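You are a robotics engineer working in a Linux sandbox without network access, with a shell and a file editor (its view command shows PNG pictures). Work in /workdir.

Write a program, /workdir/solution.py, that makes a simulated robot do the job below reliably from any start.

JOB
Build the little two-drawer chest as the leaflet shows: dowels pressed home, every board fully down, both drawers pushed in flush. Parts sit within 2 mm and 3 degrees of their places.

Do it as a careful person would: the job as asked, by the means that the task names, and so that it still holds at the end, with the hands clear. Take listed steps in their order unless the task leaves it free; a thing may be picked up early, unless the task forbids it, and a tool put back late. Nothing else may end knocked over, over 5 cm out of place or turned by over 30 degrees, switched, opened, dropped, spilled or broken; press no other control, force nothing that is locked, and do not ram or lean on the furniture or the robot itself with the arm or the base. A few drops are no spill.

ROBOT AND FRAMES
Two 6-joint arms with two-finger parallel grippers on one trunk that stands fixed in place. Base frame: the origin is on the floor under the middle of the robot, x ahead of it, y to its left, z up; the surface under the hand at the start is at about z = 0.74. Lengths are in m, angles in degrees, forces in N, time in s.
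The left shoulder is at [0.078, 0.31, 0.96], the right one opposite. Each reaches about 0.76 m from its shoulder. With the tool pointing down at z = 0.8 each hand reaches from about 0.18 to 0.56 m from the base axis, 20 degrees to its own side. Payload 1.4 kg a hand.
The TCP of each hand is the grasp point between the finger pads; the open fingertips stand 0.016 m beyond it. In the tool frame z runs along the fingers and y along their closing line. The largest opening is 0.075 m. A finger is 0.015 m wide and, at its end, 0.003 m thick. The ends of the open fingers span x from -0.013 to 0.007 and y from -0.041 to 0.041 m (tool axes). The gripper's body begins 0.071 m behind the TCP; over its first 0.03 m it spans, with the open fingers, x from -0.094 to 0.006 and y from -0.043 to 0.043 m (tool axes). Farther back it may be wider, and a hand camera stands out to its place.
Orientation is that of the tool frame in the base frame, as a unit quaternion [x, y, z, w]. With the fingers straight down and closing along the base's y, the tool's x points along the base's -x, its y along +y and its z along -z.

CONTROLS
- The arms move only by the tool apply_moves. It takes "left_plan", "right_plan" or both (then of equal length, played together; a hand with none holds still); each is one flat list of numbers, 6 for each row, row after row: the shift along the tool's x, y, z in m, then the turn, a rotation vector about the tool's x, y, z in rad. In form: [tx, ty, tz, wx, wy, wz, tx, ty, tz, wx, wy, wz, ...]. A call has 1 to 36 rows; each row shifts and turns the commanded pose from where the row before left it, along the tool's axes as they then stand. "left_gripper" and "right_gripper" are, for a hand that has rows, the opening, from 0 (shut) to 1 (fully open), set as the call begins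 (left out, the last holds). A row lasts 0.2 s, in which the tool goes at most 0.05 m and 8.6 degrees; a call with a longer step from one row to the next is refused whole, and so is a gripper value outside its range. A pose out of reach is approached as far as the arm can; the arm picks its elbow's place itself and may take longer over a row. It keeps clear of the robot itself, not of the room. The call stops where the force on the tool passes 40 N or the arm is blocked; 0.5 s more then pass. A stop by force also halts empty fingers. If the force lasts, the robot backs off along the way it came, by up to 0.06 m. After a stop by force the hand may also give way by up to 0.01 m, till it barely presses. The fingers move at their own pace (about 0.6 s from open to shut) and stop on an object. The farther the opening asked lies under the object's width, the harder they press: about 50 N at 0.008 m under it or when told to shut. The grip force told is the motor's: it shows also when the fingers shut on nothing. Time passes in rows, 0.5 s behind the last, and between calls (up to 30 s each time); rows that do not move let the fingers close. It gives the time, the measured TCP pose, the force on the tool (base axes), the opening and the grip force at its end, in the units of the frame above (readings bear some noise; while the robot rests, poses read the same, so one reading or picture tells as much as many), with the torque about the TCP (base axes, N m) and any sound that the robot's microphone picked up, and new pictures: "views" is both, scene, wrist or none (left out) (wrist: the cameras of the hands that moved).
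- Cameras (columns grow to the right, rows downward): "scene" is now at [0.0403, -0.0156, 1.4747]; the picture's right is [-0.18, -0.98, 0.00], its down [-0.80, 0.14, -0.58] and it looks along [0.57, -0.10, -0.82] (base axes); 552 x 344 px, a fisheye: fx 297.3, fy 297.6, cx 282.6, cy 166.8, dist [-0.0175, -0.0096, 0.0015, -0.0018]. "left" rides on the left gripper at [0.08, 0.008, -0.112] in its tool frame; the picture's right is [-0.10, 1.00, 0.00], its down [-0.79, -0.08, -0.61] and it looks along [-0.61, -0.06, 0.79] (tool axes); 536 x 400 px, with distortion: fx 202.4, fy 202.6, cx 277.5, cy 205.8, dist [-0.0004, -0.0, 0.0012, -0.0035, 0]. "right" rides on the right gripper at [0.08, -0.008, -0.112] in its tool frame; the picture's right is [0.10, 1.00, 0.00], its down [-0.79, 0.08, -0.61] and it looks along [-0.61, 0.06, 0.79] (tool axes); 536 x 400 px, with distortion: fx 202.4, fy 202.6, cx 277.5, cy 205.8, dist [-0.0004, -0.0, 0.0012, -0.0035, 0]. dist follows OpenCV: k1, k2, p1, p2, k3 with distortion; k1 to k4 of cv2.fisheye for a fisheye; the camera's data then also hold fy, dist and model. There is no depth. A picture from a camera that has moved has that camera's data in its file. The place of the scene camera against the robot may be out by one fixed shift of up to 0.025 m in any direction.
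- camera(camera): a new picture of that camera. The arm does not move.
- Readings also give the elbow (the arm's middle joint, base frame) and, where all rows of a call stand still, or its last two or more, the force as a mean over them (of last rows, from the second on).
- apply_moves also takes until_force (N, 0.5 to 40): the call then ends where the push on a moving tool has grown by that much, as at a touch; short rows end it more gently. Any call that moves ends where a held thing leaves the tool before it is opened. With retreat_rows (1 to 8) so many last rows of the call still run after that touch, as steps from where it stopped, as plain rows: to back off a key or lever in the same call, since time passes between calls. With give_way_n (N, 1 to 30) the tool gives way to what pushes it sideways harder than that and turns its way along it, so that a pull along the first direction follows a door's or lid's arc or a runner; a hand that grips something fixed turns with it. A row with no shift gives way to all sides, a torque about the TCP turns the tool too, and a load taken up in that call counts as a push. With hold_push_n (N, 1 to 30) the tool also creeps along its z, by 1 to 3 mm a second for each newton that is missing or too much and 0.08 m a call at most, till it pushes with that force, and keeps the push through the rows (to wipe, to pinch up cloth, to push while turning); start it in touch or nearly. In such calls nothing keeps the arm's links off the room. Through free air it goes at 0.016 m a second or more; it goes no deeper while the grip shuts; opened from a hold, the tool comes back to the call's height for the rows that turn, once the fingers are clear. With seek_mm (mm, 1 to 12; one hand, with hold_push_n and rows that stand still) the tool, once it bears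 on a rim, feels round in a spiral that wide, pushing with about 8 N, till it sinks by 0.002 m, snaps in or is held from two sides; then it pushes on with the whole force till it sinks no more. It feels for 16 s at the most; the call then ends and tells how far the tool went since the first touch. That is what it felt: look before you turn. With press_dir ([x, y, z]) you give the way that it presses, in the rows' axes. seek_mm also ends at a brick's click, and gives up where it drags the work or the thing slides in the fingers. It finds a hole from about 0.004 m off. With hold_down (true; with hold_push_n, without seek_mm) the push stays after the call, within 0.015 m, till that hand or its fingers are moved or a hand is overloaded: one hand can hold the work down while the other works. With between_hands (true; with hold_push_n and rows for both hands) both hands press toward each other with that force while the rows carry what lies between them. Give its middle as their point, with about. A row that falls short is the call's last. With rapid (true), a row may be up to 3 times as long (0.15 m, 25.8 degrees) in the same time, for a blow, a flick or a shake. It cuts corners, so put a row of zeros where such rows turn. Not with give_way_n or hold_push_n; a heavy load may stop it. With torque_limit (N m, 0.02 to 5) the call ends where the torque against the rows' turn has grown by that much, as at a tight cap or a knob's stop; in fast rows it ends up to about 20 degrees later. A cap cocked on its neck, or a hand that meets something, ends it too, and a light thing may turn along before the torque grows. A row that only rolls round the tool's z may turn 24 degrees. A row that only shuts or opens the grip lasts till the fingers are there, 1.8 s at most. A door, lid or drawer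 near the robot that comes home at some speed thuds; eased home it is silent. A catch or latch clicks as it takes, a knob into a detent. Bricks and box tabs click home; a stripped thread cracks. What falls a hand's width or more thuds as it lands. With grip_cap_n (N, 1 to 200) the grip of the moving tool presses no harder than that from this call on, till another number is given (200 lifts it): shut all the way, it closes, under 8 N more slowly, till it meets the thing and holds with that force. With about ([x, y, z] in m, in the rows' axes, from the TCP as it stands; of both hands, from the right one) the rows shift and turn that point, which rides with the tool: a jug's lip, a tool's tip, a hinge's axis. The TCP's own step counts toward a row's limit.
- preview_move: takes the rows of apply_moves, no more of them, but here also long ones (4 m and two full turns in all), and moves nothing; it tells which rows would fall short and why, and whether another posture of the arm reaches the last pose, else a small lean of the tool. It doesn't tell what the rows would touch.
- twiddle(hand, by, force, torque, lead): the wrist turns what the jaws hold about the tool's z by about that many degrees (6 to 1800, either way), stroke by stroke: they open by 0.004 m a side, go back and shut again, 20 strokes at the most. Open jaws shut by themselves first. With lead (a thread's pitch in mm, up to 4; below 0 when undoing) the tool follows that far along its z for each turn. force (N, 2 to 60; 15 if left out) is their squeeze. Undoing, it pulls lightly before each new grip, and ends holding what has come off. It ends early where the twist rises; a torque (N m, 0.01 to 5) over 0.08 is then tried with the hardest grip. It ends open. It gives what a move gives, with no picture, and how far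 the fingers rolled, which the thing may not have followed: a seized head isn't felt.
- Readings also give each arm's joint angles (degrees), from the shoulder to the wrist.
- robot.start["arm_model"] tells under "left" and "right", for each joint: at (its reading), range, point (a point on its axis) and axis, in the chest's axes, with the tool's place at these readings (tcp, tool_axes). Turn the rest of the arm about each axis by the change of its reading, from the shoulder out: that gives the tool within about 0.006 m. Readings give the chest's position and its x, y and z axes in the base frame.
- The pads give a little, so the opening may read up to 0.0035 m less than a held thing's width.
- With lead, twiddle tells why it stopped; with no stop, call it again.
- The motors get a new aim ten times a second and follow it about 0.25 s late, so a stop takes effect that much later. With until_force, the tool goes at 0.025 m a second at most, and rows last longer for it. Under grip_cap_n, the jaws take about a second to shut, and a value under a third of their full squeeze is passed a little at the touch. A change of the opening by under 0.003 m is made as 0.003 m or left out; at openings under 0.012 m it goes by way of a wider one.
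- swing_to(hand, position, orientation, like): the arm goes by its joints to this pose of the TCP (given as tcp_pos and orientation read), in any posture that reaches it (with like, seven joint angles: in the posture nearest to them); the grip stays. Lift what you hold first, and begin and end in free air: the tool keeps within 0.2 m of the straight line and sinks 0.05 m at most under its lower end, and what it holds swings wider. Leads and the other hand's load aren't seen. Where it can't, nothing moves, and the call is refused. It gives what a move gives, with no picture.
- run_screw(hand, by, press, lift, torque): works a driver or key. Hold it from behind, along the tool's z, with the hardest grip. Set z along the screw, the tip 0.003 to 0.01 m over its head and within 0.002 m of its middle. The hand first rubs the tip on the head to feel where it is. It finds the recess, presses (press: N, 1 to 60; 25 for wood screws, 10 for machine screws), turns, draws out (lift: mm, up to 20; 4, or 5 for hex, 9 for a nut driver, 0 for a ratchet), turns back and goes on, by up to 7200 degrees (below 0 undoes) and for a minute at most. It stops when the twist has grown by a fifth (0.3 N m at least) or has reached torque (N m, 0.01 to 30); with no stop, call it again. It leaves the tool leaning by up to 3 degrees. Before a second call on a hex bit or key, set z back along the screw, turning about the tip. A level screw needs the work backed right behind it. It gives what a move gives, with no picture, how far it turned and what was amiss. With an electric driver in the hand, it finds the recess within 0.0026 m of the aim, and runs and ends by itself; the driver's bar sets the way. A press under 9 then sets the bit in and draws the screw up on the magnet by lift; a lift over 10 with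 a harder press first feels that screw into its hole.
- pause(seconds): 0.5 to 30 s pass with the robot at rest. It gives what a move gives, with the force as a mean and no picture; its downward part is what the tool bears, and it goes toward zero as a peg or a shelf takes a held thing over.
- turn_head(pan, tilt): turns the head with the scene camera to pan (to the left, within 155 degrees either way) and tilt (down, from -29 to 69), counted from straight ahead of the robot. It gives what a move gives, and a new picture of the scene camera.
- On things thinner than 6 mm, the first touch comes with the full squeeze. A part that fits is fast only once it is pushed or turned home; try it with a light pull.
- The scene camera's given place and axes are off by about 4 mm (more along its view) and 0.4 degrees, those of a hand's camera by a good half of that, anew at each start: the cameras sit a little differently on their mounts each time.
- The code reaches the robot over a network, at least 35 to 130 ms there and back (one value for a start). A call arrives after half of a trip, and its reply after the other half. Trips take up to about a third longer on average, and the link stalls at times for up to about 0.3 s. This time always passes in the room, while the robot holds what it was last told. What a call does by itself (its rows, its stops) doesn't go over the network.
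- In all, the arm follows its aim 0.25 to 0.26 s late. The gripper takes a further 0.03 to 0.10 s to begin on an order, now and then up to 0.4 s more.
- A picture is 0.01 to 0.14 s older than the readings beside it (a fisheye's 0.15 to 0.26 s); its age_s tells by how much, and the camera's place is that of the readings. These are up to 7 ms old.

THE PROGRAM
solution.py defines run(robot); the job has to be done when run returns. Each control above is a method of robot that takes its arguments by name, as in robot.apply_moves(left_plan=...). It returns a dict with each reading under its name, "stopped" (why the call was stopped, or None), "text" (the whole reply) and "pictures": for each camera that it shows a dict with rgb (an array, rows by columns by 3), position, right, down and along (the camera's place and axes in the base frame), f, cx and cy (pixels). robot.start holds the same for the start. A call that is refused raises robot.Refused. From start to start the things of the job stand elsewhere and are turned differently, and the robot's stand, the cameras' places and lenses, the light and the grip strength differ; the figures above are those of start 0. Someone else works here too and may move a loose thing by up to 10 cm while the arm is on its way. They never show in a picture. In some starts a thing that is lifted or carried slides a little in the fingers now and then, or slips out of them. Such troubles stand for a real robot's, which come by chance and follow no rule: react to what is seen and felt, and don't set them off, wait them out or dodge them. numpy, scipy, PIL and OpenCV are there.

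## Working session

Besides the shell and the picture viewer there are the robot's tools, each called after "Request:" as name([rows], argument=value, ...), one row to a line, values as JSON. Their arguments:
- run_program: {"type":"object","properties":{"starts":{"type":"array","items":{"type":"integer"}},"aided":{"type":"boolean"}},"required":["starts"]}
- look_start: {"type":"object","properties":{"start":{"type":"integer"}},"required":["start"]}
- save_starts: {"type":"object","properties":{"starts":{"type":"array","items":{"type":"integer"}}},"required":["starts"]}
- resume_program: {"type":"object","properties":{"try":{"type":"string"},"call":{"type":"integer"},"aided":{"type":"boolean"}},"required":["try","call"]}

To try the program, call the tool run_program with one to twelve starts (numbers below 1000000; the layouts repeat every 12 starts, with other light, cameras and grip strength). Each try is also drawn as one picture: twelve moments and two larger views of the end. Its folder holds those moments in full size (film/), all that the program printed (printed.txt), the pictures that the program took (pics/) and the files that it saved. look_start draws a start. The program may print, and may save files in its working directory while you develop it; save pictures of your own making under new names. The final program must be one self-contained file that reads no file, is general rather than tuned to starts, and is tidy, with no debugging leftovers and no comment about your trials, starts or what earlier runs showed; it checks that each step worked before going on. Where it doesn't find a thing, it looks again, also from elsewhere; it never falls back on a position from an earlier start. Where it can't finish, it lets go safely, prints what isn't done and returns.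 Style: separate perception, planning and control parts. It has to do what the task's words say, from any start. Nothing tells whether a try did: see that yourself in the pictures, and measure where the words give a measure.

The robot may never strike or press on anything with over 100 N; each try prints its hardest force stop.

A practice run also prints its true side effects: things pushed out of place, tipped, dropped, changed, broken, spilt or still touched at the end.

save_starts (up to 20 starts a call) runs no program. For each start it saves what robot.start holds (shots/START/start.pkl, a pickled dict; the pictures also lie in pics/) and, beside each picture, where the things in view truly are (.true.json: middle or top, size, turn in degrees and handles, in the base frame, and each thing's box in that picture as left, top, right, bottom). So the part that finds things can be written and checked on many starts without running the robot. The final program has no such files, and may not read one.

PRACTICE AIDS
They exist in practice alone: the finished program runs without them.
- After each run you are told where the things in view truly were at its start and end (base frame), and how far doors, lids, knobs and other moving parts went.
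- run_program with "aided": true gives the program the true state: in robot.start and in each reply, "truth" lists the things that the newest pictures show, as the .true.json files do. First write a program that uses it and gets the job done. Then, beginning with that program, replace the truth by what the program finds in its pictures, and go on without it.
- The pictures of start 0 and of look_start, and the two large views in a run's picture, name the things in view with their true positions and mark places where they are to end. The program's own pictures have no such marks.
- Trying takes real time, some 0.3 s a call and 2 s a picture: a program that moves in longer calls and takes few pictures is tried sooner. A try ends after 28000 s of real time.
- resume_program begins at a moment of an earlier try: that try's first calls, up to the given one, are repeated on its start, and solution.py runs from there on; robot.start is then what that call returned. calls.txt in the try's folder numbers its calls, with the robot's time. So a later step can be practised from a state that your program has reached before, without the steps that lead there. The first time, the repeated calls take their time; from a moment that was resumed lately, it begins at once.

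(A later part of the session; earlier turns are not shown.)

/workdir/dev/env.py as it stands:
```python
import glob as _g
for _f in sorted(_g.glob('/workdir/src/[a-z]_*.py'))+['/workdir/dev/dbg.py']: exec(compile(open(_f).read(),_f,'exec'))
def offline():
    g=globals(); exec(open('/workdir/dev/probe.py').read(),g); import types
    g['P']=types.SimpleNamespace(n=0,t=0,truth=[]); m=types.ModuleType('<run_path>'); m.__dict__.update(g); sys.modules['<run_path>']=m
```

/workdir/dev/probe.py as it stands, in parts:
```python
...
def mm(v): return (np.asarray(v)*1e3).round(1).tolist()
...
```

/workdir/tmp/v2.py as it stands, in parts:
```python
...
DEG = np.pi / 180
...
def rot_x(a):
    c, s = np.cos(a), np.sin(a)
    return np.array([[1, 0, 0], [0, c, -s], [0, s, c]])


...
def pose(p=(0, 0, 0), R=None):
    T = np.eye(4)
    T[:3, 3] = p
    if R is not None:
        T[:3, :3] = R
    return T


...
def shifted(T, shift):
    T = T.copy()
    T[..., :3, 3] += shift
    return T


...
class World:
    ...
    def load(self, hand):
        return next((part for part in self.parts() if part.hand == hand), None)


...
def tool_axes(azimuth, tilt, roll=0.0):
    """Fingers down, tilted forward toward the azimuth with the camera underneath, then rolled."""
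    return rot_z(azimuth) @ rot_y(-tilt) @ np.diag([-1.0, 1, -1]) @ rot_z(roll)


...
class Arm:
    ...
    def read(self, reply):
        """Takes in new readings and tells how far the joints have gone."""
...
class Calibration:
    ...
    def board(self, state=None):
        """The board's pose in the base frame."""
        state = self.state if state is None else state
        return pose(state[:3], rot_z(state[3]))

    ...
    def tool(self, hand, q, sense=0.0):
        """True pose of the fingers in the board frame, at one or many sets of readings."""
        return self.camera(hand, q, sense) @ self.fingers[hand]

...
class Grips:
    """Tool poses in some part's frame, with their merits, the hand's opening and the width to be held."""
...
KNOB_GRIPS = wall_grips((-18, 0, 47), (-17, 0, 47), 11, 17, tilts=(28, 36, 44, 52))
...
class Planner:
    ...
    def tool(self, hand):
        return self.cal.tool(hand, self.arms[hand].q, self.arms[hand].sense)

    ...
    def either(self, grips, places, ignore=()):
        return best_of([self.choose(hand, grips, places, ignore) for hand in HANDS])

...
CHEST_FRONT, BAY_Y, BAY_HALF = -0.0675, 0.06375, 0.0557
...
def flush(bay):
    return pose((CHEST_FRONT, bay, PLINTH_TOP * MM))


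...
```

```bash
cd /workdir; cat src/l_dowels.py; cat dev/mk.sh dev/mock.py dev/dbg.py dev/ed.py
```

```text
# ======================================================================================
# The job: the dowels
# ======================================================================================

DEEP, SHALLOW = 0.0155, 0.0105
DOWEL_SINKS = 0.011
DOWEL_IN_HAND = spread(1.5, 0.3, 1.5, 1.5, 5, 1.5)


class Dowelling:
    """Picks up the dowels, stands them up by passing them from hand to hand, and presses them into the plinth."""

    def __init__(self, bench):
        self.bench, self.survey, self.rig, self.world, self.plan = bench, bench.survey, bench.rig, bench.world, bench.plan
        self.empty = list(HOLES)
        self.misses, self.tries = [], 0

    def mouth(self, hole):
        return apply(self.world.chest.pose, np.array([*hole, PLINTH_TOP]) * MM)

    def ease_at(self, hand, hole):
        """How easily a hand presses a dowel into a hole, and how far it leans for that."""
        options = [(standing_grips(self.mouth(hole) + [0, 0, 0.022], DEEP, [lean]), lean) for lean in (12, 18, 24)]
        return max((self.plan.ease(hand, grips.tools).max() - (lean - 12) / 5, lean * DEG) for grips, lean in options)

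    def holes_of(self, hand):
        """The empty holes that a hand serves about as well as the other one; those it serves far better come first."""
        lead = {hole: max(self.ease_at(hand, hole)[0], -20) - max(self.ease_at(other(hand), hole)[0], -20) for hole in self.empty}
        return sorted((hole for hole in self.empty if lead[hole] > -1), key=lambda hole: -lead[hole])

    def advance(self):
        """Does the next thing toward one more dowel in the plinth."""
        dowel = next((dowel for dowel in self.world.dowels if dowel.hand), None)
        if dowel is None:
            return self.take_next()
        self.tries += 1
        if self.tries > 2:
            return self.lay_out(dowel)
        holes, overlap = self.holes_of(dowel.hand), self.overlap(dowel)
        upright = dowel.grip[2, 2] > 0.8 and 0.0115 < overlap < 0.019
        for hole in holes if upright else ():
            choice = self.way_to_insert(dowel, hole)
            if choice.score > -7:
                return self.insert(dowel, hole, choice)
        if abs(dowel.grip[1, 2]) > 0.5 or dowel.grip[2, 2] < -0.7 or overlap > 0.016 or not self.hand_over(dowel):
            self.lay_out(dowel)
        return None

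    @staticmethod
    def overlap(dowel):
        """How much of a held dowel's length is not clear of the fingers, counted from its held end."""
        along = np.arange(-0.015, 0.0151, 0.0005)
        points = apply(dowel.grip, along[:, None] * UP) * [1, 0, 1]
        between = Solids([make_hand('', 0, np.eye(4))]).distance(points) < 0.0002
        return along[between].max(initial=-0.015) + 0.015

    def way_to_take(self, hand, dowel, squeeze, ignore=()):
        if stands(dowel):
            grips = standing_grips(dowel.pose[:3, 3], *((DEEP, (12, 20, 28)) if self.holes_of(hand) else (SHALLOW, (36, 28))))
        elif squeeze:
            return self.plan.squeeze(hand, dowel, ignore)
        else:
            grips = free_end_grips(dowel.pose)
        grips.merits -= 2 * self.plan.hides(hand, grips.tools, dowel, ignore)
        return self.plan.choose(hand, grips, [np.eye(4)], [dowel, *ignore])

    def choose_dowel(self, ignore=()):
        """The worth of the loose dowel that is best taken next, the dowel, the way to take it, and if that is a mere squeeze."""
        serves = {hand: bool(self.holes_of(hand)) for hand in HANDS}
        best = (-np.inf, None, Choice(), False)
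        for squeeze in (False, True):
            for dowel, hand in itertools.product(self.world.loose_dowels(), HANDS):
                if squeeze and (best[0] > -3.5 or stands(dowel)):
                    continue
                choice = self.way_to_take(hand, dowel, squeeze, ignore)
                direct = serves[hand] if stands(dowel) else serves[other(hand)]
                detour = 2.5 if squeeze else 0 if direct else 1.5
                worth = choice.score - detour + 2 * stands(dowel) - 2 * self.missed(dowel)
                best = max(best, (worth, dowel, choice, squeeze), key=lambda option: option[0])
        return best

    def missed(self, dowel):
        return sum(np.linalg.norm(dowel.pose[:3, 3] - miss) < 0.007 for miss in self.misses)

    def take_next(self):
        """Takes the handiest loose dowel; if none is handy, looks for more or nudges one."""
        if not self.world.loose_dowels():
            self.survey.find_dowels(len(self.empty))
        worth, dowel, choice, squeeze = self.choose_dowel()
        if worth < -6 and len(self.world.loose_dowels()) < len(self.empty):
            self.survey.find_dowels(len(self.empty), views=5)
            worth, dowel, choice, squeeze = self.choose_dowel()
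        if worth < -6 and self.clear_way(worth):
            return None
        if worth < -6:
            pushes = [(self.plan.nudge(hand, loose), loose)
                      for loose in self.world.loose_dowels() for hand in HANDS if not stands(loose)]
            push, loose = max(pushes, key=lambda pair: pair[0].score - 2 * self.missed(pair[1]), default=(Choice(), None))
            if push and push.score - 2 * self.missed(loose) > worth - 1:
                return self.nudge(loose, push)
        if not choice:
            self.world.dowels = []
            raise Trouble('no loose dowel can be taken')
        return self.pick(dowel, choice, squeeze)

    def clear_way(self, worth):
        """Moves a drawer or the top aside if that makes a dowel much easier to take, and tells if there was such a move."""
        for part in [*self.world.drawers, self.world.top]:
            if any(Solids([part]).distance(dowel.pose[None, :3, 3], 0.1)[0] < 0.07 for dowel in self.world.loose_dowels()):
                better, dowel, free, squeeze = self.choose_dowel([part])
                spare = better - max(worth + 2, -7)
                for place, choice in self.plan.asides(part, dowel.pose[:3, 3]) if spare > 0 else ():
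                    here, part.pose = part.pose, place
                    loss, part.pose = free.score - self.way_to_take(free.hand, dowel, squeeze).score, here
                    if loss < min(spare, 1) + 0.5:
                        if self.survey.still_there(dowel):
                            self.bench.take(part, choice, place)
                            self.bench.deliver(part)
                        return True
        return False

    def approach(self, dowel, choice, replan):
        """Brings a hand over a dowel and looks; tells the choice as it stands then, or None if the dowel is gone."""
        planned, leeway = dowel.pose, self.plan.leeway(choice, [dowel])
        self.misses.append(planned[:3, 3])
        if self.plan.hides(choice.hand, choice.tool, dowel) and not self.survey.still_there(dowel):
            return None
        self.rig.go(choice.hand, raised(choice.tool, 0.04), choice.opening)
        dowel.stir(0 if stands(dowel) else 0.6)
        changed = self.survey.look_round(choice.hand, planned) or self.plan.leeway(choice, [dowel]) < min(leeway - 0.0015, 0.003)
        if dowel not in self.world.dowels or self.world.lost():
            return None
        if changed or np.linalg.norm(step_between(planned, dowel.pose)[:5] * [1, 1, 1, 0.015, 0.015]) > 0.002:
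            least, choice = min(choice.score - 2, -3.5), replan()
            if choice.score < least:
                return None
            self.rig.go(choice.hand, raised(choice.tool, 0.04), choice.opening)
        return choice

    def nudge(self, dowel, push):
        push = self.approach(dowel, push, lambda: self.plan.nudge(push.hand, dowel))
        if push:
            self.bench.line_up(push.hand, lambda: push.tool, 0.012, within=0.0012)
            self.rig.glide(push.hand, raised(push.tool, -0.0015), 0.004)
            self.rig.glide(push.hand, raised(push.end, -0.0015), 0.003)
            self.world.dowels.remove(dowel)
            self.rig.rise(push.hand, 0.035)
            self.survey.find_dowels(len(self.world.loose_dowels()) + 1, (dowel.pose + push.end - push.tool)[:3, 3], 4)

    def pick(self, dowel, choice, squeeze):
        hand = choice.hand
        choice = self.approach(dowel, choice, lambda: self.way_to_take(hand, dowel, squeeze))
        if not choice:
            return
        planned = dowel.pose

        def aim():
            return shifted(choice.tool, (dowel.pose - planned)[:3, 3] * [1, 1, stands(dowel)])

        self.bench.line_up(hand, aim, 0.019 if stands(dowel) else 0.011)
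        self.rig.glide(hand, raised(aim(), 0 if stands(dowel) else -0.0015), 0.005)
        self.world.dowels.remove(dowel)
        self.clamp(hand, dowel)
        self.world.dowels.append(dowel)
        hole = next((hole for hole in self.empty if np.linalg.norm(self.mouth(hole)[:2] - planned[:2, 3]) < 0.004), None)
        if hole and stands(dowel):
            self.drive(dowel, hole)
        else:
            self.rig.rise(hand, 0.04)
            self.check_hold(dowel)

    def clamp(self, hand, dowel):
        width, tool = self.bench.grip(hand, 0.008, 0.03), self.rig.tool(hand)
        if width < 0.0053:
            raise Trouble(f'the {hand} fingers hold something thinner than a dowel')
        grip = inverse(tool) @ dowel.pose
        if abs(grip[1, 2]) > 0.5:
            grip[:3, 2] = np.cross([0, 1, 0], tool[2, :3])
        dowel.hand, dowel.grip, self.tries = hand, clamped(grip, width > 0.02), 0
        dowel.pose = tool @ dowel.grip

    def check_hold(self, dowel):
        return self.bench.check_hold(dowel, DOWEL_IN_HAND)

    def lay_out(self, dowel):
        """Lays a held dowel down where there is room to take it by one end."""
        hand = dowel.hand
        for _ in range(3):
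            tool, place = self.plan.laying(dowel, hand if self.holes_of(other(hand)) else other(hand))
            self.rig.go(hand, raised(tool, 0.03))
            if not self.survey.look_round(hand, place):
                break
        self.rig.settle(hand, raised(tool, 0.008), within=0.002)
        self.rig.glide(hand, raised(tool, -0.001), 0.004)
        self.rig.release(hand, self.rig.arms[hand].width + 0.01)
        dowel.pose = pose([*dowel.pose[:2, 3], place[2, 3]], place[:3, :3])
        dowel.doubt(spread(3, 3, 0.4, 1, 1, 8))
        self.rig.rise(hand, 0.035)
        self.rig.look(hand)

    def hand_over(self, dowel):
        giver, taker = dowel.hand, other(dowel.hand)
        holes = self.holes_of(taker)
        leans, overlap = ([self.ease_at(taker, holes[0])[1]], DEEP) if holes else ([50 * DEG, 75 * DEG], SHALLOW)
        meeting = self.plan.meeting(dowel, leans, overlap)
        if meeting is None:
            return False
        giving, taking, lean = meeting
        self.rig.go(giver, giving)
        self.check_hold(dowel)
        self.rig.travel(taker, shifted(taking, 0.05 * dowel.pose[:3, 2]), 0.02)
        wanted = axial_grip(lean, min(overlap, 0.028 - self.overlap(dowel)))

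        def aim():
            options = spun(dowel.pose @ FLIP, 360) @ inverse(wanted)
            return options[np.argmax(np.sum(options[:, :3, :3] * taking[:3, :3], axis=(1, 2)))]

        for gap in (0.032, overlap + 0.004, overlap + 0.004):
            self.rig.look(*HANDS)
            self.rig.settle(taker, shifted(aim(), gap * dowel.pose[:3, 2]), way=dowel.pose[:3, 2])
        self.rig.glide(taker, aim(), 0.005)
        self.rig.settle(taker, aim(), within=0.0012, tries=2, way=np.zeros(3))
        self.rig.look(*HANDS)
        self.clamp(taker, dowel)
        dowel.doubt(DOWEL_IN_HAND / 2, self.rig.tool(taker))
        self.rig.set_fingers(giver, 0.02)
        self.rig.glide(giver, shifted(self.rig.tool(giver), 0.04 * unit(0.5 * dowel.pose[:3, 2] - self.rig.tool(giver)[:3, 2])))
        self.rig.look(*HANDS)
        self.rig.park(giver)
        return True

    def way_to_insert(self, dowel, hole):
        grips = Grips(0.01, [(tool, 0) for tool in spun(pose(self.mouth(hole) + DOWEL_END) @ FLIP, 48) @ inverse(dowel.grip)])
        grips.merits = -np.abs(self.plan.cal.joints(dowel.hand, grips.tools)[:, 4]) * 6
        return self.plan.choose(dowel.hand, grips, [np.eye(4)])

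    def insert(self, dowel, hole, choice):
        """Lowers a held dowel into a hole, anew if it lands on the rim, and drives it home."""
        hand = dowel.hand

        def aim():
            return plumb(choice.tool, dowel.grip, self.mouth(hole))

        self.rig.go(hand, raised(choice.tool, 0.025))
        self.survey.watch(dowel, [choice.tool @ dowel.grip])
        for _ in range(3):
            self.check_hold(dowel)
            foot = apply(dowel.grip, DOWEL_END)
            self.bench.line_up(hand, aim, 0.004, foot, tries=6)
            self.rig.glide(hand, raised(aim(), -0.0075), 0.002, point=foot)
            self.rig.look(hand)
            off = apply(dowel.pose, DOWEL_END) - self.mouth(hole)
            if off[2] < -0.0018 and np.linalg.norm(off[:2]) < 0.003:
                return self.drive(dowel, hole)
            self.rig.relax(hand)
            self.rig.rise(hand, 0.008)
            self.world.chest.stir(1)
        raise Trouble('the dowel has not found its hole')

    def bear_down(self, dowel, start, force):
        """Adds some force to the push on a held dowel, along the line straight down from a pose of the hand."""
        sunk = (start - self.rig.tool(dowel.hand))[2, 3]
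        self.rig.glide(dowel.hand, raised(start, -sunk - 0.002), 0.001, force=-force * UP, point=apply(dowel.grip, DOWEL_END))

    def drive(self, dowel, hole):
        """Presses a dowel that is in its hole until it snaps, and then home; lets go, and measures how far it stands out."""
        hand, chest = dowel.hand, self.world.chest
        home = pose(np.array([*hole, PLINTH_TOP]) * MM + DOWEL_END - DOWEL_SINKS * UP)
        start, snaps = self.rig.tool(hand), self.rig.snaps
        with contextlib.suppress(Trouble):
            for force in (6, 3, 3, 3, 3, 3):
                if self.rig.snaps == snaps and self.rig.arms[hand].force[2] < 23:
                    self.bear_down(dowel, start, force)
            self.bear_down(dowel, start, 4)
        # Fingers that reach far down the dowel land on the plinth before it is home.
        snapped = self.rig.snaps > snaps and self.overlap(dowel) < 0.0175
        chest.stir(1)
        self.rig.relax(hand)
        self.rig.release(hand, 0.02)
        dowel.pose = chest.pose @ raised(home, 0 if snapped else 0.002)
        dowel.doubt(spread(1, 1, 0.5 if snapped else 3, 0.5, 0.5, 0.5))
        self.rig.rise(hand, 0.035)
        seen = dowel in self.rig.look(hand)[1]
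        if not seen and not snapped:
            self.world.dowels.remove(dowel)
            self.survey.find_dowels(len(self.world.loose_dowels()) + 1, self.mouth(hole), 3)
        elif dowel.pose[2, 3] < home[2, 3] + (0.002 if snapped else 0.001):
            self.empty.remove(hole)
            self.world.dowels.remove(dowel)
            chest.join(dowel, home)
#!/bin/bash
# usage: mk.sh files... : dev build of solution.py
cd /workdir; cat src/[a-z]_*.py dev/dbg.py dev/probe.py dev/hooks.py "$@" > solution.py; python3 -m py_compile solution.py
# usage: python3 dev/mock.py layouts... : runs solution.py (dev build) against a kinematic stand-in
import sys,os,pickle
exec(compile(open('/workdir/solution.py').read(),'/workdir/solution.py','exec'))
LAY=pickle.load(open('/tmp/lay.pkl','rb'))
class Mock:
    class Refused(Exception): pass
    def __init__(s,st):
        s.B,s.T,A,s.seats=LAY[st]; s.q={h:A[h]['q'] for h in HANDS}; s.w={h:0.075 for h in HANDS}; s.t=0; s.shut=0.006; s.sink=0.012
        s.start=s.reply(); s.start['pictures']={h:s.pic(h) for h in HANDS}
    def pic(s,h):
        T=forward(s.q[h],h)@s.seats[h]
        return dict(rgb=np.zeros((400,536,3),np.uint8),f=202,cx=277,cy=205,position=T[:3,3],right=T[:3,0],down=T[:3,1],along=T[:3,2])
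    def reply(s):
        r={'t':s.t,'stopped':None,'truth':[]}
        for h in HANDS:
            pl,_,T=chain(s.q[h],h); q=s.q[h]/DEG; sd=-1 if h=='left' else 1
            r.update({h+'_tcp_pos':T[:3,3],h+'_orientation':Rotation.from_matrix(T[:3,:3]).as_quat(),h+'_elbow':pl[2],h+'_width':s.w[h],h+'_wrist_force':[0,0,0],h+'_grasp_force':0,
              h+'_joint angles':[sd*q[0],q[1],0,q[2],q[3],sd*q[4]+90,sd*q[5]]})
        return r
    def apply_moves(s,**k):
        out={}
        for h in HANDS:
            if h+'_plan' in k:
                rows=np.reshape(k[h+'_plan'],(-1,6)); T=forward(s.q[h],h)
                assert 1<=len(rows)<=36 and np.all(np.isfinite(rows)),rows
                if np.linalg.norm(rows[:,:3],axis=1).max()>0.05 or np.linalg.norm(rows[:,3:],axis=1).max()>8.6*DEG: raise s.Refused('long row')
                if 'hold_push_n' in k: rows=np.vstack([rows,np.r_[np.array(k['press_dir'])*s.sink,0,0,0]]); out['heard']='snap'
                for row in rows:
                    T=T@step_pose(row); q=backward(T,h)
                    if joint_room(q)<-4.5*DEG or apply(T,np.array([[.1,y,-.138] for y in (-.022,.022)]))[:,0].min()<0.155 and 0.1<abs(T[1,3])<0.45: out[h+' hand out of reach']=str(q/DEG); break
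                    s.q[h]=q
                if h+'_gripper' in k: s.w[h]=k[h+'_gripper']*0.075 or s.shut
        s.t+=0.2*len(rows)+0.6; return {**s.reply(),**out}
    def swing_to(s,**k): s.t+=0.8; return s.reply()
    def pause(s,seconds): s.t+=seconds; return s.reply()
def m_begin(sv):
    r=P.robot; w=sv.world; sv.cal.set_board(r.B,0,0)
    sv.rig.follow({h:np.linspace(sv.rig.arms[h].q,parked(h),8)[1:] for h in HANDS},0.04)
    for t in r.T:
        if 'drawer' in t['name']: w.drawers.append(make_drawer(inverse(r.B)@pose([*t['centre'][:2],0.749],rot_z((t['yaw']+90)*DEG))@pose([-0.0495,0,0])))
def m_find(sv,*a,**k):
    r=P.robot
    for t in r.T:
        if 'dowel' in t['name'] and not t.get('given'):
            t['given']=1; T=pose(t['centre'],rot_z((t['yaw']+90)*DEG)@rot_y(np.pi/2*(t['tilt']>45))); table=t['foot_top_z'][0]<0.747
            T[2,3]=0.744 if table else 0.753 if t['tilt']>45 else T[2,3]
            sv.world.dowels.append(make_dowel(inverse(sv.cal.board() if table else r.B)@T))
def m_look(rig,*hands):
    rig.hold_still(*hands); return [None],rig.world.parts()
def m_grip(b,hand,*widths): 
    P.robot.shut=widths[0]-0.001
    if len(widths)==2 and abs(P.robot.dowel.pose[:3,2]@b.rig.tool(hand)[:3,1])>0.9: P.robot.shut=0.028
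wrap(Dowelling,'clamp',before=lambda s,h,d:setattr(P.robot,'dowel',d))
def m_nudged(dw,r,d,push):
    d.pose=shifted(d.pose,0.55*(push.end-push.tool)[:3,3]); say('stroke',mm((push.end-push.tool)[:3,3]),'tilt',round(np.arccos(-push.tool[2,2])/DEG),(dw.plan.cal.joints(push.hand,push.tool)/DEG).round())
    if d not in dw.world.dowels: dw.world.dowels.append(d)
wrap(Dowelling,'nudge',m_nudged); wrap(Carcass,'mount',before=lambda s,p,g,pegs:setattr(P.robot,'sink',pegs-0.008))
wrap(Carcass,'thread',before=lambda s,*a:setattr(P.robot,'sink',0.008))
wrap(Carcass,'misfit',before=lambda s,p,g,*a:setattr(p,'pose',s.chest.pose@g))
wrap(Dowelling,'bear_down',lambda s,r,d,st,f:setattr(s.rig,'snaps',s.rig.snaps+((st-s.rig.tool(d.hand))[2,3]>0.005)))
after_look=lambda *a:None
_course=Rig.course; Rig.course=lambda s,h,g,force=0,**k:_course(s,h,g,**k)
Survey.begin=m_begin; Survey.find_dowels=m_find; Survey.update_dowels=lambda *a:None; Rig.look=m_look; wrap(Bench,'grip',before=m_grip)
if os.path.exists('/workdir/dev/mock2.py'): exec(open('/workdir/dev/mock2.py').read())
keep=lambda *a:None; true_board=lambda:P.robot.B
for st in map(int,sys.argv[1:]):
    sys.stdout.flush()
    if os.fork()==0:
        os.makedirs(f'/tmp/mock{st}',exist_ok=True); os.chdir(f'/tmp/mock{st}'); os.system('rm -f log.txt'); print('layout',st,end=': ')
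        run(Mock(st)); sys.stdout.flush(); os._exit(0)
    os.wait()
import pickle,sys,os,glob,time
np.set_printoptions(precision=4, suppress=True, linewidth=200)
def overlay(pic,sc=2,crop=None,txt=''):
    im=cv2.resize(np.clip(pic.rgb,0,255).astype(np.uint8)[...,::-1],None,fx=sc,fy=sc,interpolation=cv2.INTER_CUBIC)
    o=getattr(pic,'outline',None)
    if o is not None:
        for px,t in zip(o.pixels,o.trust):
            a,b=((px+0.5)*sc-0.5)*16; cv2.line(im,tuple(a.astype(int)),tuple(b.astype(int)),(0,255,0) if t>0.4 else (0,0,255),1,cv2.LINE_AA,4)
    if pic.hand: im=im[::-1,::-1].copy()
    if crop: x,y,w,h=[int(c*sc) for c in crop]; im=im[y:y+h,x:x+w].copy()
    cv2.putText(im,txt,(5,15),0,0.5,(0,255,255),1)
    return im
def montage(ims,cols,out='/tmp/a.png'):
    H=max(i.shape[0] for i in ims);W=max(i.shape[1] for i in ims)
    ims=[cv2.copyMakeBorder(i,0,H-i.shape[0],0,W-i.shape[1],0) for i in ims]
    while len(ims)%cols: ims.append(np.zeros_like(ims[0]))
    cv2.imwrite(out,np.vstack([np.hstack(ims[r:r+cols]) for r in range(0,len(ims),cols)]))
def truth_board(L):
    tb=[t for e in L for t in e[2].get('truth',[]) if 'plinth' in t['name']][0]
    return pose([tb['centre'][0],tb['centre'][1],0.749],rot_z((tb['yaw']+90)*DEG))@pose([-0.085,0,0])
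def load_log(run):
    L=pickle.load(open(f'runs/{run}/log.pkl','rb'))
    for c in ('left','right','scene'):
        files=sorted(glob.glob(f'runs/{run}/pics/*_{c}.png'),key=lambda f:int(os.path.basename(f).split('_')[0])); ps=[e[2]['pictures'][c] for e in L if c in e[2].get('pictures',{})]
        for p,f in zip(ps,files if len(files)==len(ps) else files[len(files)-len(ps):]): p['file']=f
    return L
def with_rgb(run,i,r):
    r=dict(r); r['pictures']={c:dict(p,rgb=cv2.imread(p['file'])[...,::-1]) for c,p in r.get('pictures',{}).items()}; return r
class Replay:
    def __init__(s,run): s.run=run; s.L=load_log(run); s.i=0; s.start=with_rgb(run,0,s.L[0][2])
    def __getattr__(s,name):
        def f(**k):
            s.i+=1; assert s.L[s.i][0]==name,(s.i,name,s.L[s.i][0]); return with_rgb(s.run,s.i,s.L[s.i][2])
        return f
def scatter(x,y,c,xl,yl,title,n=300):
    im=np.full((n,n,3),255,np.uint8); f=lambda v,l:((np.asarray(v)-l[0])/(l[1]-l[0])*n).astype(int)
    cv2.line(im,(int(f(0,xl)),0),(int(f(0,xl)),n),(200,200,200)); cv2.line(im,(0,n-int(f(0,yl))),(n,n-int(f(0,yl))),(200,200,200))
    col=cv2.applyColorMap(np.clip((c-c.min())/(np.ptp(c)+1e-9)*255,0,255).astype(np.uint8)[:,None],cv2.COLORMAP_JET)[:,0]
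    for a,b,k in zip(f(x,xl),f(y,yl),col): cv2.circle(im,(int(a),n-int(b)),1,k.tolist(),-1)
    cv2.putText(im,f'{title} {xl}{yl}',(3,12),0,0.36,(0,0,0),1); cv2.rectangle(im,(0,0),(n-1,n-1),(0,0,0)); return im
def sub(f,a,b):
    f='/workdir/'+f; s=open(f).read(); assert a in s,(f,a); open(f,'w').write(s.replace(a,b,1))
def cut(f,a,b,new):
    f='/workdir/'+f; s=open(f).read(); i=s.index(a); j=s.index(b,i) if b else len(s); open(f,'w').write(s[:i]+new+s[j:])
import glob as _g
for _f in _g.glob('/workdir/src/[a-z]_*.py'): globals()[_f.split('/')[-1][0].upper()]='src/'+_f.split('/')[-1]
```

```bash
cd /workdir; for r in 043_start176 043_start175; do ls runs/$r; cat runs/$r/printed.txt; tail -150 runs/$r/calls.txt | head -5; ls runs/$r/pics | tail -8; done
```

```text
calls.txt
film
film.png
pics
printed.txt
solution.py
Trying again: the right fingers have missed their hold
Trying again: the left fingers have missed their hold
Trying again: the left fingers have missed their hold
Trying again: the left fingers have missed their hold
Trying again: the left fingers have missed their hold
Trying again: the left fingers have missed their hold
Trying again: the left fingers have missed their hold
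Trying again: the left fingers have missed their hold
Trying again: the left fingers have missed their hold
Stopped: the left fingers have missed their hold.  Not done: the drawers
957 1975.6 s apply_moves
958 1976.7 s apply_moves
959 1978.9 s apply_moves
960 1987.0 s apply_moves
961 1992.4 s apply_moves
978_left.json
978_left.png
986_left.json
986_left.png
989_left.json
989_left.png
993_left.json
993_left.png
calls.txt
film
film.png
pics
printed.txt
solution.py
Trying again: no hand can pull the drawer
Trying again: no hand can pull the drawer
Trying again: no hand can pull the drawer
Trying again: no hand can pull the drawer
917 1829.5 s apply_moves
918 1832.1 s apply_moves
919 1833.3 s apply_moves
920 1835.5 s apply_moves
921 1840.5 s apply_moves
979_left.json
979_left.png
985_left.json
985_left.png
991_left.json
991_left.png
996_right.json
996_right.png
```

```bash
cd /workdir; python3 - <<'E'
import glob,os,cv2,numpy as np
fs=sorted(glob.glob('runs/043_start176/pics/*.png'),key=lambda f:int(os.path.basename(f).split('_')[0]))
print([os.path.basename(f)[:-4] for f in fs[-75:]])
E
sed -n '925,1110p' runs/043_start176/calls.txt | awk '{printf "%s:%s ",$1,$2}'
```

```text
['853_right', '856_right', '858_right', '861_left', '861_right', '865_right', '865_left', '878_right', '881_left', '884_right', '889_right', '892_right', '900_right', '902_right', '905_right', '907_right', '910_right', '912_right', '917_right', '921_right', '923_right', '925_right', '927_right', '930_right', '932_right', '934_right', '936_right', '936_left', '941_right', '941_left', '956_right', '958_right', '961_left', '965_left', '973_left', '975_left', '978_left', '986_left', '989_left', '993_left', '1001_right', '1007_left', '1012_left', '1014_left', '1017_left', '1019_left', '1028_right', '1034_left',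 '1040_right', '1043_left', '1047_left', '1056_right', '1059_left', '1062_left', '1072_right', '1075_left', '1079_left', '1088_right', '1091_left', '1096_left', '1104_left', '1106_left', '1109_left', '1118_right', '1121_left', '1127_left', '1132_left', '1136_left', '1140_left', '1142_left', '1146_right', '1149_right', '1152_right', '1172_left', '1173_right']
925:1899.3 926:1900.7 927:1901.5 928:1903.4 929:1904.6 930:1905.8 931:1908.1 932:1909.1 933:1916.8 934:1921.9 935:1922.7 936:1928.8 937:1935.6 938:1937.2 939:1938.5 940:1939.9 941:1940.7 942:1944.4 943:1945.6 944:1947.6 945:1956.5 946:1957.4 947:1962.0 948:1962.8 949:1964.5 950:1966.1 951:1967.0 952:1968.7 953:1969.5 954:1971.3 955:1972.4 956:1973.4 957:1975.6 958:1976.7 959:1978.9 960:1987.0 961:1992.4 962:1993.2 963:1999.7 964:2006.3 965:2007.9 966:2009.1 967:2009.9 968:2013.4 969:2014.6 970:2016.7 971:2024.6 972:2030.4 973:2031.2 974:2037.1 975:2042.8 976:2043.6 977:2045.3 978:2046.9 979:2048.3 980:2049.2 981:2051.0 982:2052.1 983:2053.3 984:2055.6 985:2056.6 986:2058.6 987:2066.5 988:2072.7 989:2073.5 990:2080.6 991:2086.3 992:2087.1 993:2088.8 994:2090.5 995:2091.3 996:2093.2 997:2094.4 998:2095.6 999:2097.9 1000:2098.9 1001:2101.1 1002:2109.0 1003:2114.7 1004:2115.5 1005:2122.4 1006:2128.0 1007:2128.8 1008:2130.6 1009:2132.2 1010:2133.4 1011:2134.2 1012:2136.1 1013:2137.3 1014:2138.5 1015:2140.8 1016:2141.8 1017:2143.8 1018:2151.3 1019:2157.6 1020:2158.4 1021:2165.7 1022:2171.3 1023:2172.1 1024:2173.9 1025:2175.5 1026:2176.9 1027:2178.1 1028:2178.9 1029:2180.8 1030:2181.8 1031:2183.1 1032:2185.3 1033:2186.3 1034:2188.3 1035:2195.2 1036:2196.0 1037:2200.8 1038:2201.6 1039:2203.5 1040:2205.2 1041:2206.0 1042:2207.8 1043:2208.8 1044:2210.1 1045:2212.3 1046:2213.3 1047:2220.7 1048:2226.7 1049:2227.6 1050:2234.5 1051:2240.2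 1052:2241.1 1053:2242.8 1054:2244.4 1055:2245.8 1056:2246.9 1057:2248.1 1058:2248.9 1059:2250.4 1060:2251.4 1061:2252.4 1062:2253.9 1063:2254.7 1064:2256.5 1065:2257.6 1066:2262.1 1067:2262.9 1068:2266.3 1069:2267.6 1070:2268.8 1071:2269.6 1072:2271.1 1073:2271.9 1074:2273.5 1075:2274.6 1076:2279.3 1077:2280.1 1078:2282.0 1079:2284.2 1080:2285.1 1081:2286.5 1082:2287.9 1083:2288.8 1084:2290.4 1085:2291.6 1086:2294.2 1087:2296.0 1088:2298.1 1089:2299.9 1090:2301.9 1091:2304.0 1092:2306.0 1093:2308.0 1094:2310.1 1095:2312.1 1096:2314.1 1097:2315.9 1098:2318.0 1099:2319.4 1100:2320.5 1101:2323.3 1102:2326.1 1103:2326.9 1104:2327.8 1105:2332.1 1106:2337.0 
```

```bash
cd /workdir; cat > /tmp/pm.py <<'E'
import sys,cv2,numpy as np
run,cols,sc=sys.argv[1],int(sys.argv[2]),float(sys.argv[3])
ims=[]
for n in sys.argv[4:]:
    im=cv2.imread(f'/workdir/runs/{run}/pics/{n}.png')
    if 'scene' not in n: im=im[::-1,::-1].copy()
    im=cv2.resize(im,None,fx=sc,fy=sc,interpolation=cv2.INTER_CUBIC); cv2.putText(im,n,(5,15),0,0.5,(0,255,255),1); ims.append(im)
H=max(i.shape[0] for i in ims);W=max(i.shape[1] for i in ims)
ims=[cv2.copyMakeBorder(i,0,H-i.shape[0],0,W-i.shape[1],0) for i in ims]
while len(ims)%cols: ims.append(np.zeros_like(ims[0]))
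cv2.imwrite('/tmp/a.png',np.vstack([np.hstack(ims[r:r+cols]) for r in range(0,len(ims),cols)]))
E
cp /tmp/pm.py dev/pm.py; python3 dev/pm.py 043_start176 3 1 956_right 958_right 961_left 965_left 973_left 975_left 978_left 986_left 989_left 993_left 1001_right 1007_left
```

```text
(no output)
```

View /tmp/a.png

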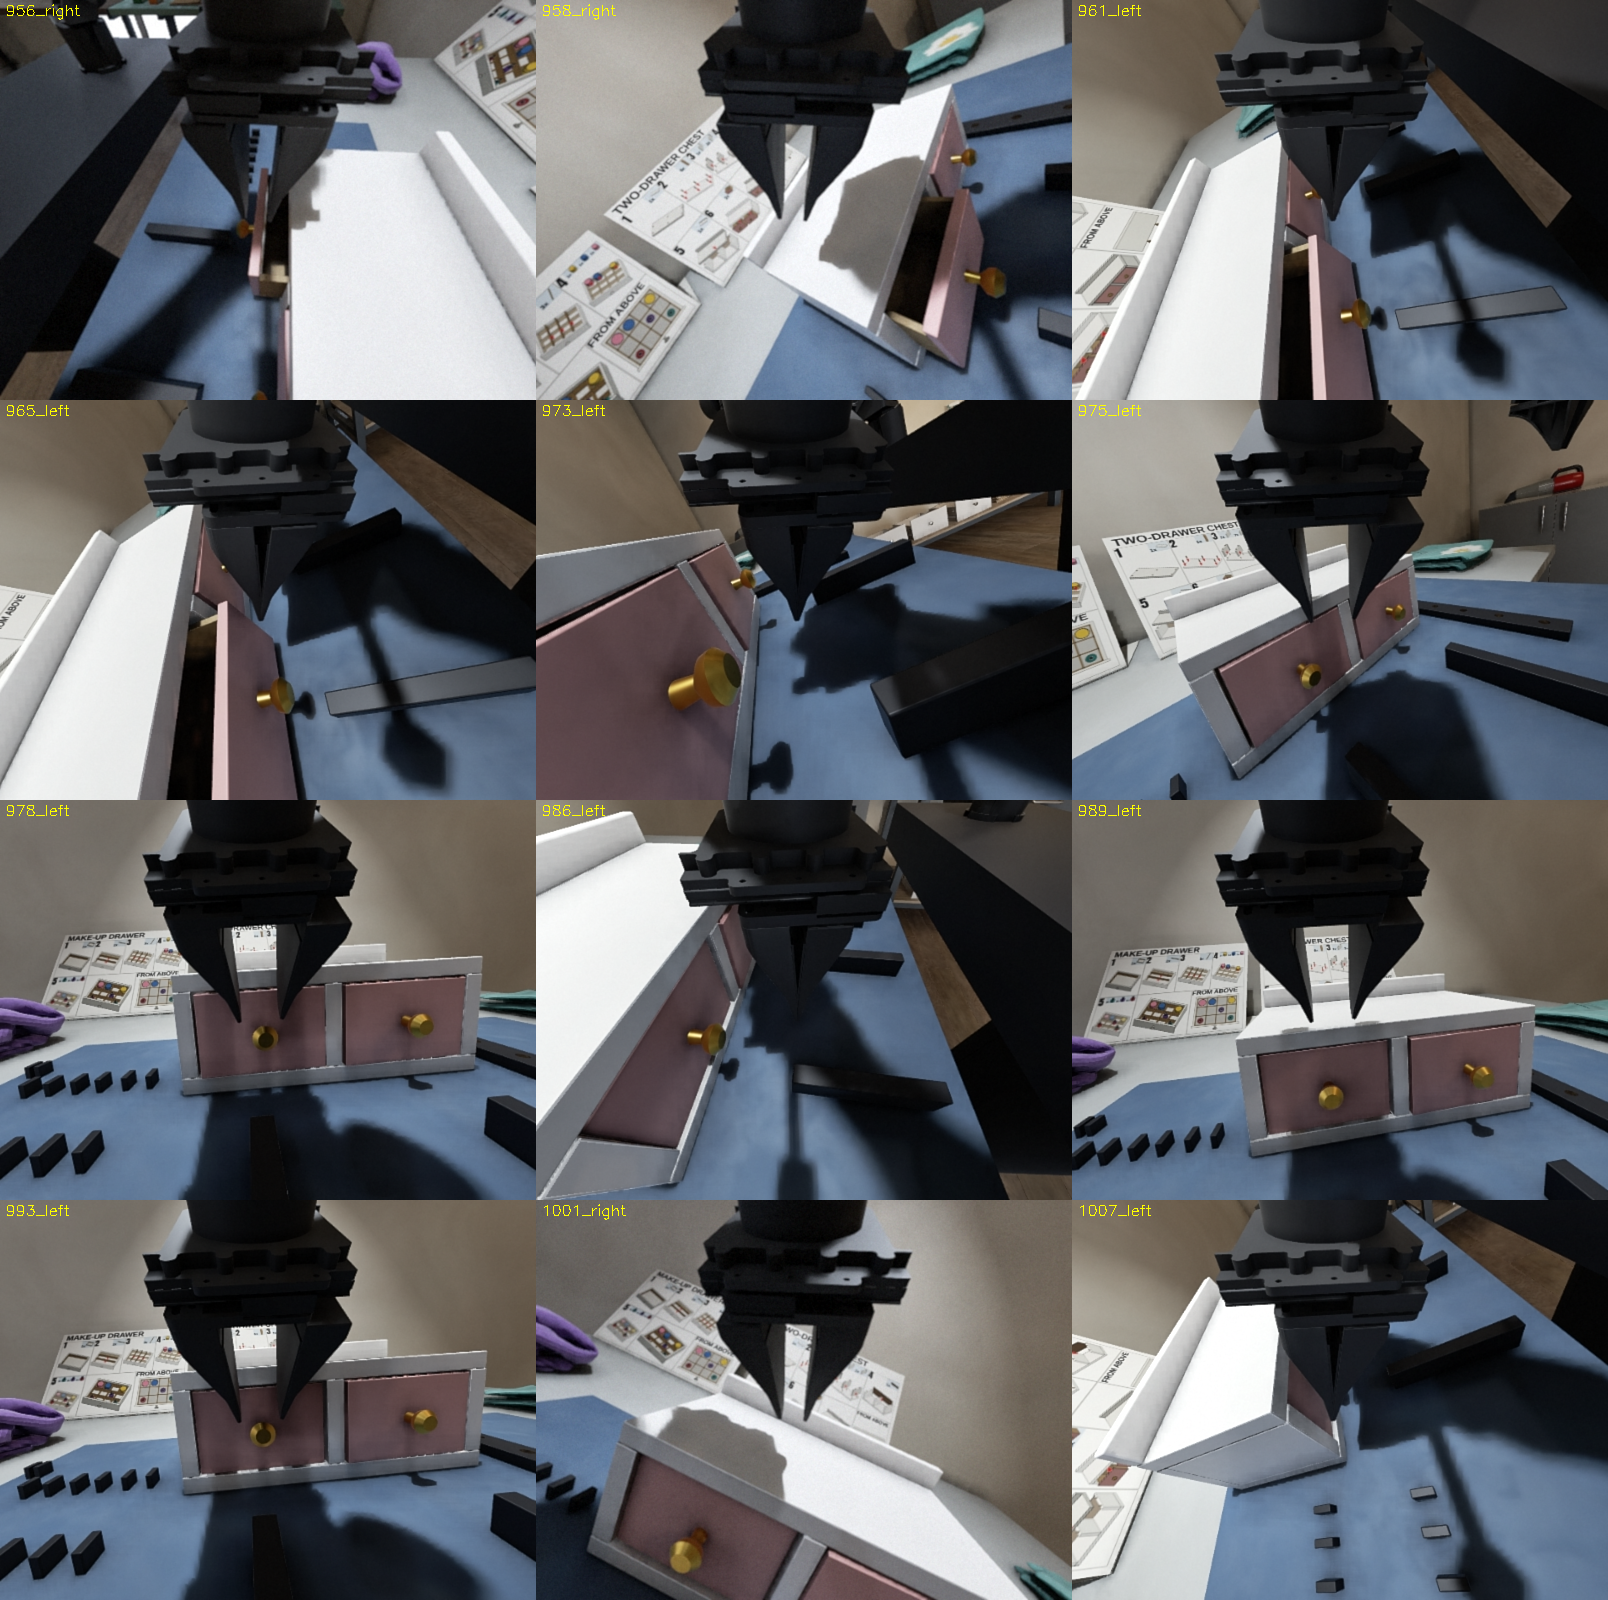

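```bash
cd /workdir; grep -c "== pull" runs/03[5-9]*/log.txt runs/04[02]*/log.txt | grep -v ":0"; for r in runs/04[02]*; do echo -n "$r: "; grep -E "== push |== pull|== join drawer" $r/log.txt | sed -E 's/.*== (push|pull|join drawer) (\(?\[[^]]*\]).*/\1 \2/' | tr '\n' ';'; echo; done
```

```text
runs/040_start146/log.txt:1
runs/040_start138: push [29.0, 28.1];join drawer ([-68.2, -64.7, 17.1];push [33.3, 33.4];join drawer ([-68.0, 64.3, 16.7];
runs/040_start139: push [31.7, 29.5];join drawer ([-68.3, -63.5, 17.3];push [35.8, 35.8];push [-0.2, 2.8];join drawer ([-67.9, 62.8, 17.2];
runs/040_start140: push [30.0, 29.4];push [-0.2, 2.5];join drawer ([-66.9, -65.6, 16.9];push [27.6, 28.7];push [2.3, 0.9];join drawer ([-67.6, 63.6, 16.7];
runs/040_start141: push [32.1, 31.3];join drawer ([-68.1, -63.9, 16.4];push [34.1, 35.4];push [1.0, 1.6];join drawer ([-68.3, 64.4, 16.9];
runs/040_start142: push [23.4, 22.7];push [1.2, 2.3];join drawer ([-67.0, -63.5, 17.3];push [28.8, 29.1];push [2.6, 0.1];join drawer ([-68.5, 65.6, 17.3];
runs/040_start143: push [33.8, 32.5];push [-0.2, 3.3];join drawer ([-68.8, -63.6, 17.5];push [30.4, 31.5];join drawer ([-67.4, 63.3, 16.4];
runs/040_start144: push [31.6, 32.3];push [2.4, 1.6];join drawer ([-67.6, -64.1, 17.3];push [29.3, 30.1];push [3.5, 0.2];join drawer ([-68.1, 63.6, 17.8];
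runs/040_start145: push [33.7, 33.5];push [1.6, 2.7];join drawer ([-67.6, -63.8, 17.7];push [29.2, 30.1];join drawer ([-68.3, 65.5, 16.7];
runs/040_start146: push [30.4, 31.9];join drawer ([-68.3, -63.8, 17.0];push [29.3, 28.1];push [-0.1, 2.6];pull ([-66.1, 64.0, 17.1];push [7.1, 9.0];push [1.7, 1.6];join drawer ([-66.4, 64.0, 17.4];
runs/040_start147: push [34.0, 33.0];push [0.1, 2.3];join drawer ([-68.3, -65.0, 17.3];push [33.9, 33.7];push [1.0, 3.7];join drawer ([-67.6, 63.1, 17.1];
runs/040_start148: push [35.2, 34.3];join drawer ([-68.1, -64.2, 16.6];push [28.9, 29.4];push [2.9, 1.2];join drawer ([-66.5, 62.4, 16.1];
runs/040_start149: push [29.5, 28.1];push [-0.1, 2.7];join drawer ([-67.9, -64.1, 17.5];push [32.7, 33.3];push [2.3, 0.5];join drawer ([-67.7, 63.7, 16.8];
runs/042_start162: push [35.8, 34.9];push [0.1, 2.1];join drawer ([-66.5, -62.5, 17.0];push [31.7, 32.9];push [2.8, 1.6];push [1.6, 1.4];join drawer ([-66.8, 64.7, 17.3];
runs/042_start163: push [34.4, 34.4];push [2.3, 1.2];join drawer ([-67.9, -64.6, 16.7];push [29.1, 29.8];push [3.0, 1.6];join drawer ([-67.6, 62.5, 16.7];
runs/042_start164: push [35.5, 35.5];push [0.4, 3.1];join drawer ([-67.6, -63.0, 17.0];push [32.9, 34.8];push [1.8, 0.7];join drawer ([-67.4, 64.0, 17.3];
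runs/042_start165: push [32.4, 31.5];join drawer ([-68.3, -64.4, 17.2];push [33.2, 33.6];push [2.6, 0.8];join drawer ([-68.2, 63.2, 17.6];
runs/042_start166: push [32.8, 32.7];push [0.3, 2.5];join drawer ([-67.9, -64.0, 17.3];push [30.5, 31.7];push [2.0, 0.5];join drawer ([-67.4, 64.4, 17.3];
runs/042_start167: push [27.6, 26.9];push [-0.1, 3.2];join drawer ([-68.2, -64.1, 17.7];push [31.9, 32.8];push [3.9, 0.4];join drawer ([-67.5, 65.3, 17.2];
runs/042_start168: push [31.8, 31.4];push [1.2, 2.3];push [2.5, 1.9];join drawer ([-67.6, -62.4, 17.3];push [33.0, 32.6];push [0.4, 2.4];join drawer ([-68.4, 63.2, 17.3];
runs/042_start169: push [34.1, 33.8];push [1.3, 2.3];join drawer ([-68.6, -65.3, 17.3];push [16.8, 16.5];push [1.5, 3.1];join drawer ([-67.8, 63.2, 17.0];
runs/042_start170: push [16.9, 18.7];join drawer ([-67.9, 63.1, 16.6];push [32.6, 32.4];push [0.2, 2.9];join drawer ([-67.4, -62.6, 16.9];
runs/042_start171: push [35.2, 34.7];push [0.3, 2.9];join drawer ([-68.3, -63.9, 17.3];push [29.2, 30.0];push [2.1, 0.5];join drawer ([-67.8, 62.5, 17.2];
runs/042_start172: push [32.7, 33.0];join drawer ([-67.6, -65.1, 16.9];push [31.8, 32.1];join drawer ([-68.0, 62.8, 16.9];
runs/042_start173: push [33.5, 33.5];join drawer ([-67.9, -65.1, 16.7];push [31.0, 31.7];push [2.0, -0.1];join drawer ([-67.8, 65.1, 17.3];
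```

```bash
cd /workdir; cat > /tmp/k1.py <<'E'
exec(open('/workdir/dev/env.py').read()); offline()
def knob_grips(x,z):
    turns=[(rot_x(spin*DEG)@tool_axes(0,tilt*DEG),spin) for spin in range(-90,91,15) for tilt in (36,44,52,60,68)]
    return Grips(0.028,[(pose(np.array([-0.016,0,0.039])-R@[x,0,z],R),-abs(spin)/60) for R,spin in turns],0.017)
for st in range(162,174):
    job=load(f'042_start{st}/put_top_on'); w=job.world; pl=job.rig.plan; out=[]
    for bay in (-BAY_Y,BAY_Y):
        T=w.chest.pose@shifted(flush(bay),(0.003,0,0)); places=[T,shifted(T,(-0.02,0,0))]
        old=pl.either(KNOB_GRIPS,places,w.drawers).score
        c=pl.either(knob_grips(-0.005,0.009),places,w.drawers)
        out.append((round(old,1),round(c.score,1),c.hand,None if c.tool is None else c.tool[:3,2].round(2).tolist()))
    print(st%12,mm(job.rig.cal.board()[:2,3]),out)
E
python3 /tmp/k1.py
```

```text
6 [357.1, -50.8] [(np.float64(-18.3), np.float64(-11.1), 'right', [0.79, -0.59, -0.16]), (np.float64(-1.8), np.float64(0.0), 'left', [0.79, 0.0, -0.62])]
7 [355.7, 168.0] [(np.float64(-20.9), np.float64(-4.2), 'left', [0.79, 0.59, -0.16]), (np.float64(-24.5), np.float64(-48.6), 'left', [0.59, 0.21, -0.78])]
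8 [356.9, -2.5] [(np.float64(-2.3), np.float64(-0.3), 'left', [0.79, 0.0, -0.62]), (np.float64(-1.8), np.float64(0.0), 'left', [0.79, 0.0, -0.62])]
9 [353.4, 97.4] [(np.float64(-5.2), np.float64(-5.6), 'left', [0.69, 0.0, -0.72]), (np.float64(-28.1), np.float64(-52.3), 'left', [0.59, 0.0, -0.81])]
10 [351.3, -50.1] [(np.float64(-34.6), np.float64(-28.5), 'left', [0.69, -0.36, -0.62]), (np.float64(-5.2), np.float64(-8.9), 'left', [0.69, 0.19, -0.69])]
11 [368.3, -50.0] [(np.float64(-14.0), np.float64(-8.5), 'right', [0.79, -0.59, -0.16]), (np.float64(-1.8), np.float64(0.0), 'left', [0.79, 0.0, -0.62])]
0 [357.0, 17.7] [(np.float64(-1.9), np.float64(0.0), 'left', [0.79, 0.0, -0.62]), (np.float64(-2.1), np.float64(0.0), 'left', [0.79, 0.0, -0.62])]
1 [359.5, 103.6] [(np.float64(-1.8), np.float64(0.0), 'left', [0.79, 0.0, -0.62]), (np.float64(-18.3), np.float64(-36.7), 'left', [0.59, 0.0, -0.81])]
2 [352.6, 195.7] [(np.float64(-29.6), np.float64(-26.2), 'left', [0.69, 0.62, -0.36]), (np.float64(-35.9), np.float64(-58.6), 'left', [0.59, 0.4, -0.7])]
3 [355.9, 40.4] [(np.float64(-3.7), np.float64(-1.1), 'left', [0.79, 0.0, -0.62]), (np.float64(-22.6), np.float64(-10.2), 'left', [0.79, 0.59, -0.16])]
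4 [352.6, 200.5] [(np.float64(-27.6), np.float64(-26.2), 'left', [0.69, 0.62, -0.36]), (np.float64(-43.4), np.float64(-63.9), 'left', [0.59, 0.4, -0.7])]
5 [358.5, 154.1] [(np.float64(-5.2), np.float64(-1.0), 'left', [0.79, 0.44, -0.44]), (np.float64(-18.3), np.float64(-36.7), 'left', [0.59, -0.21, -0.78])]
```

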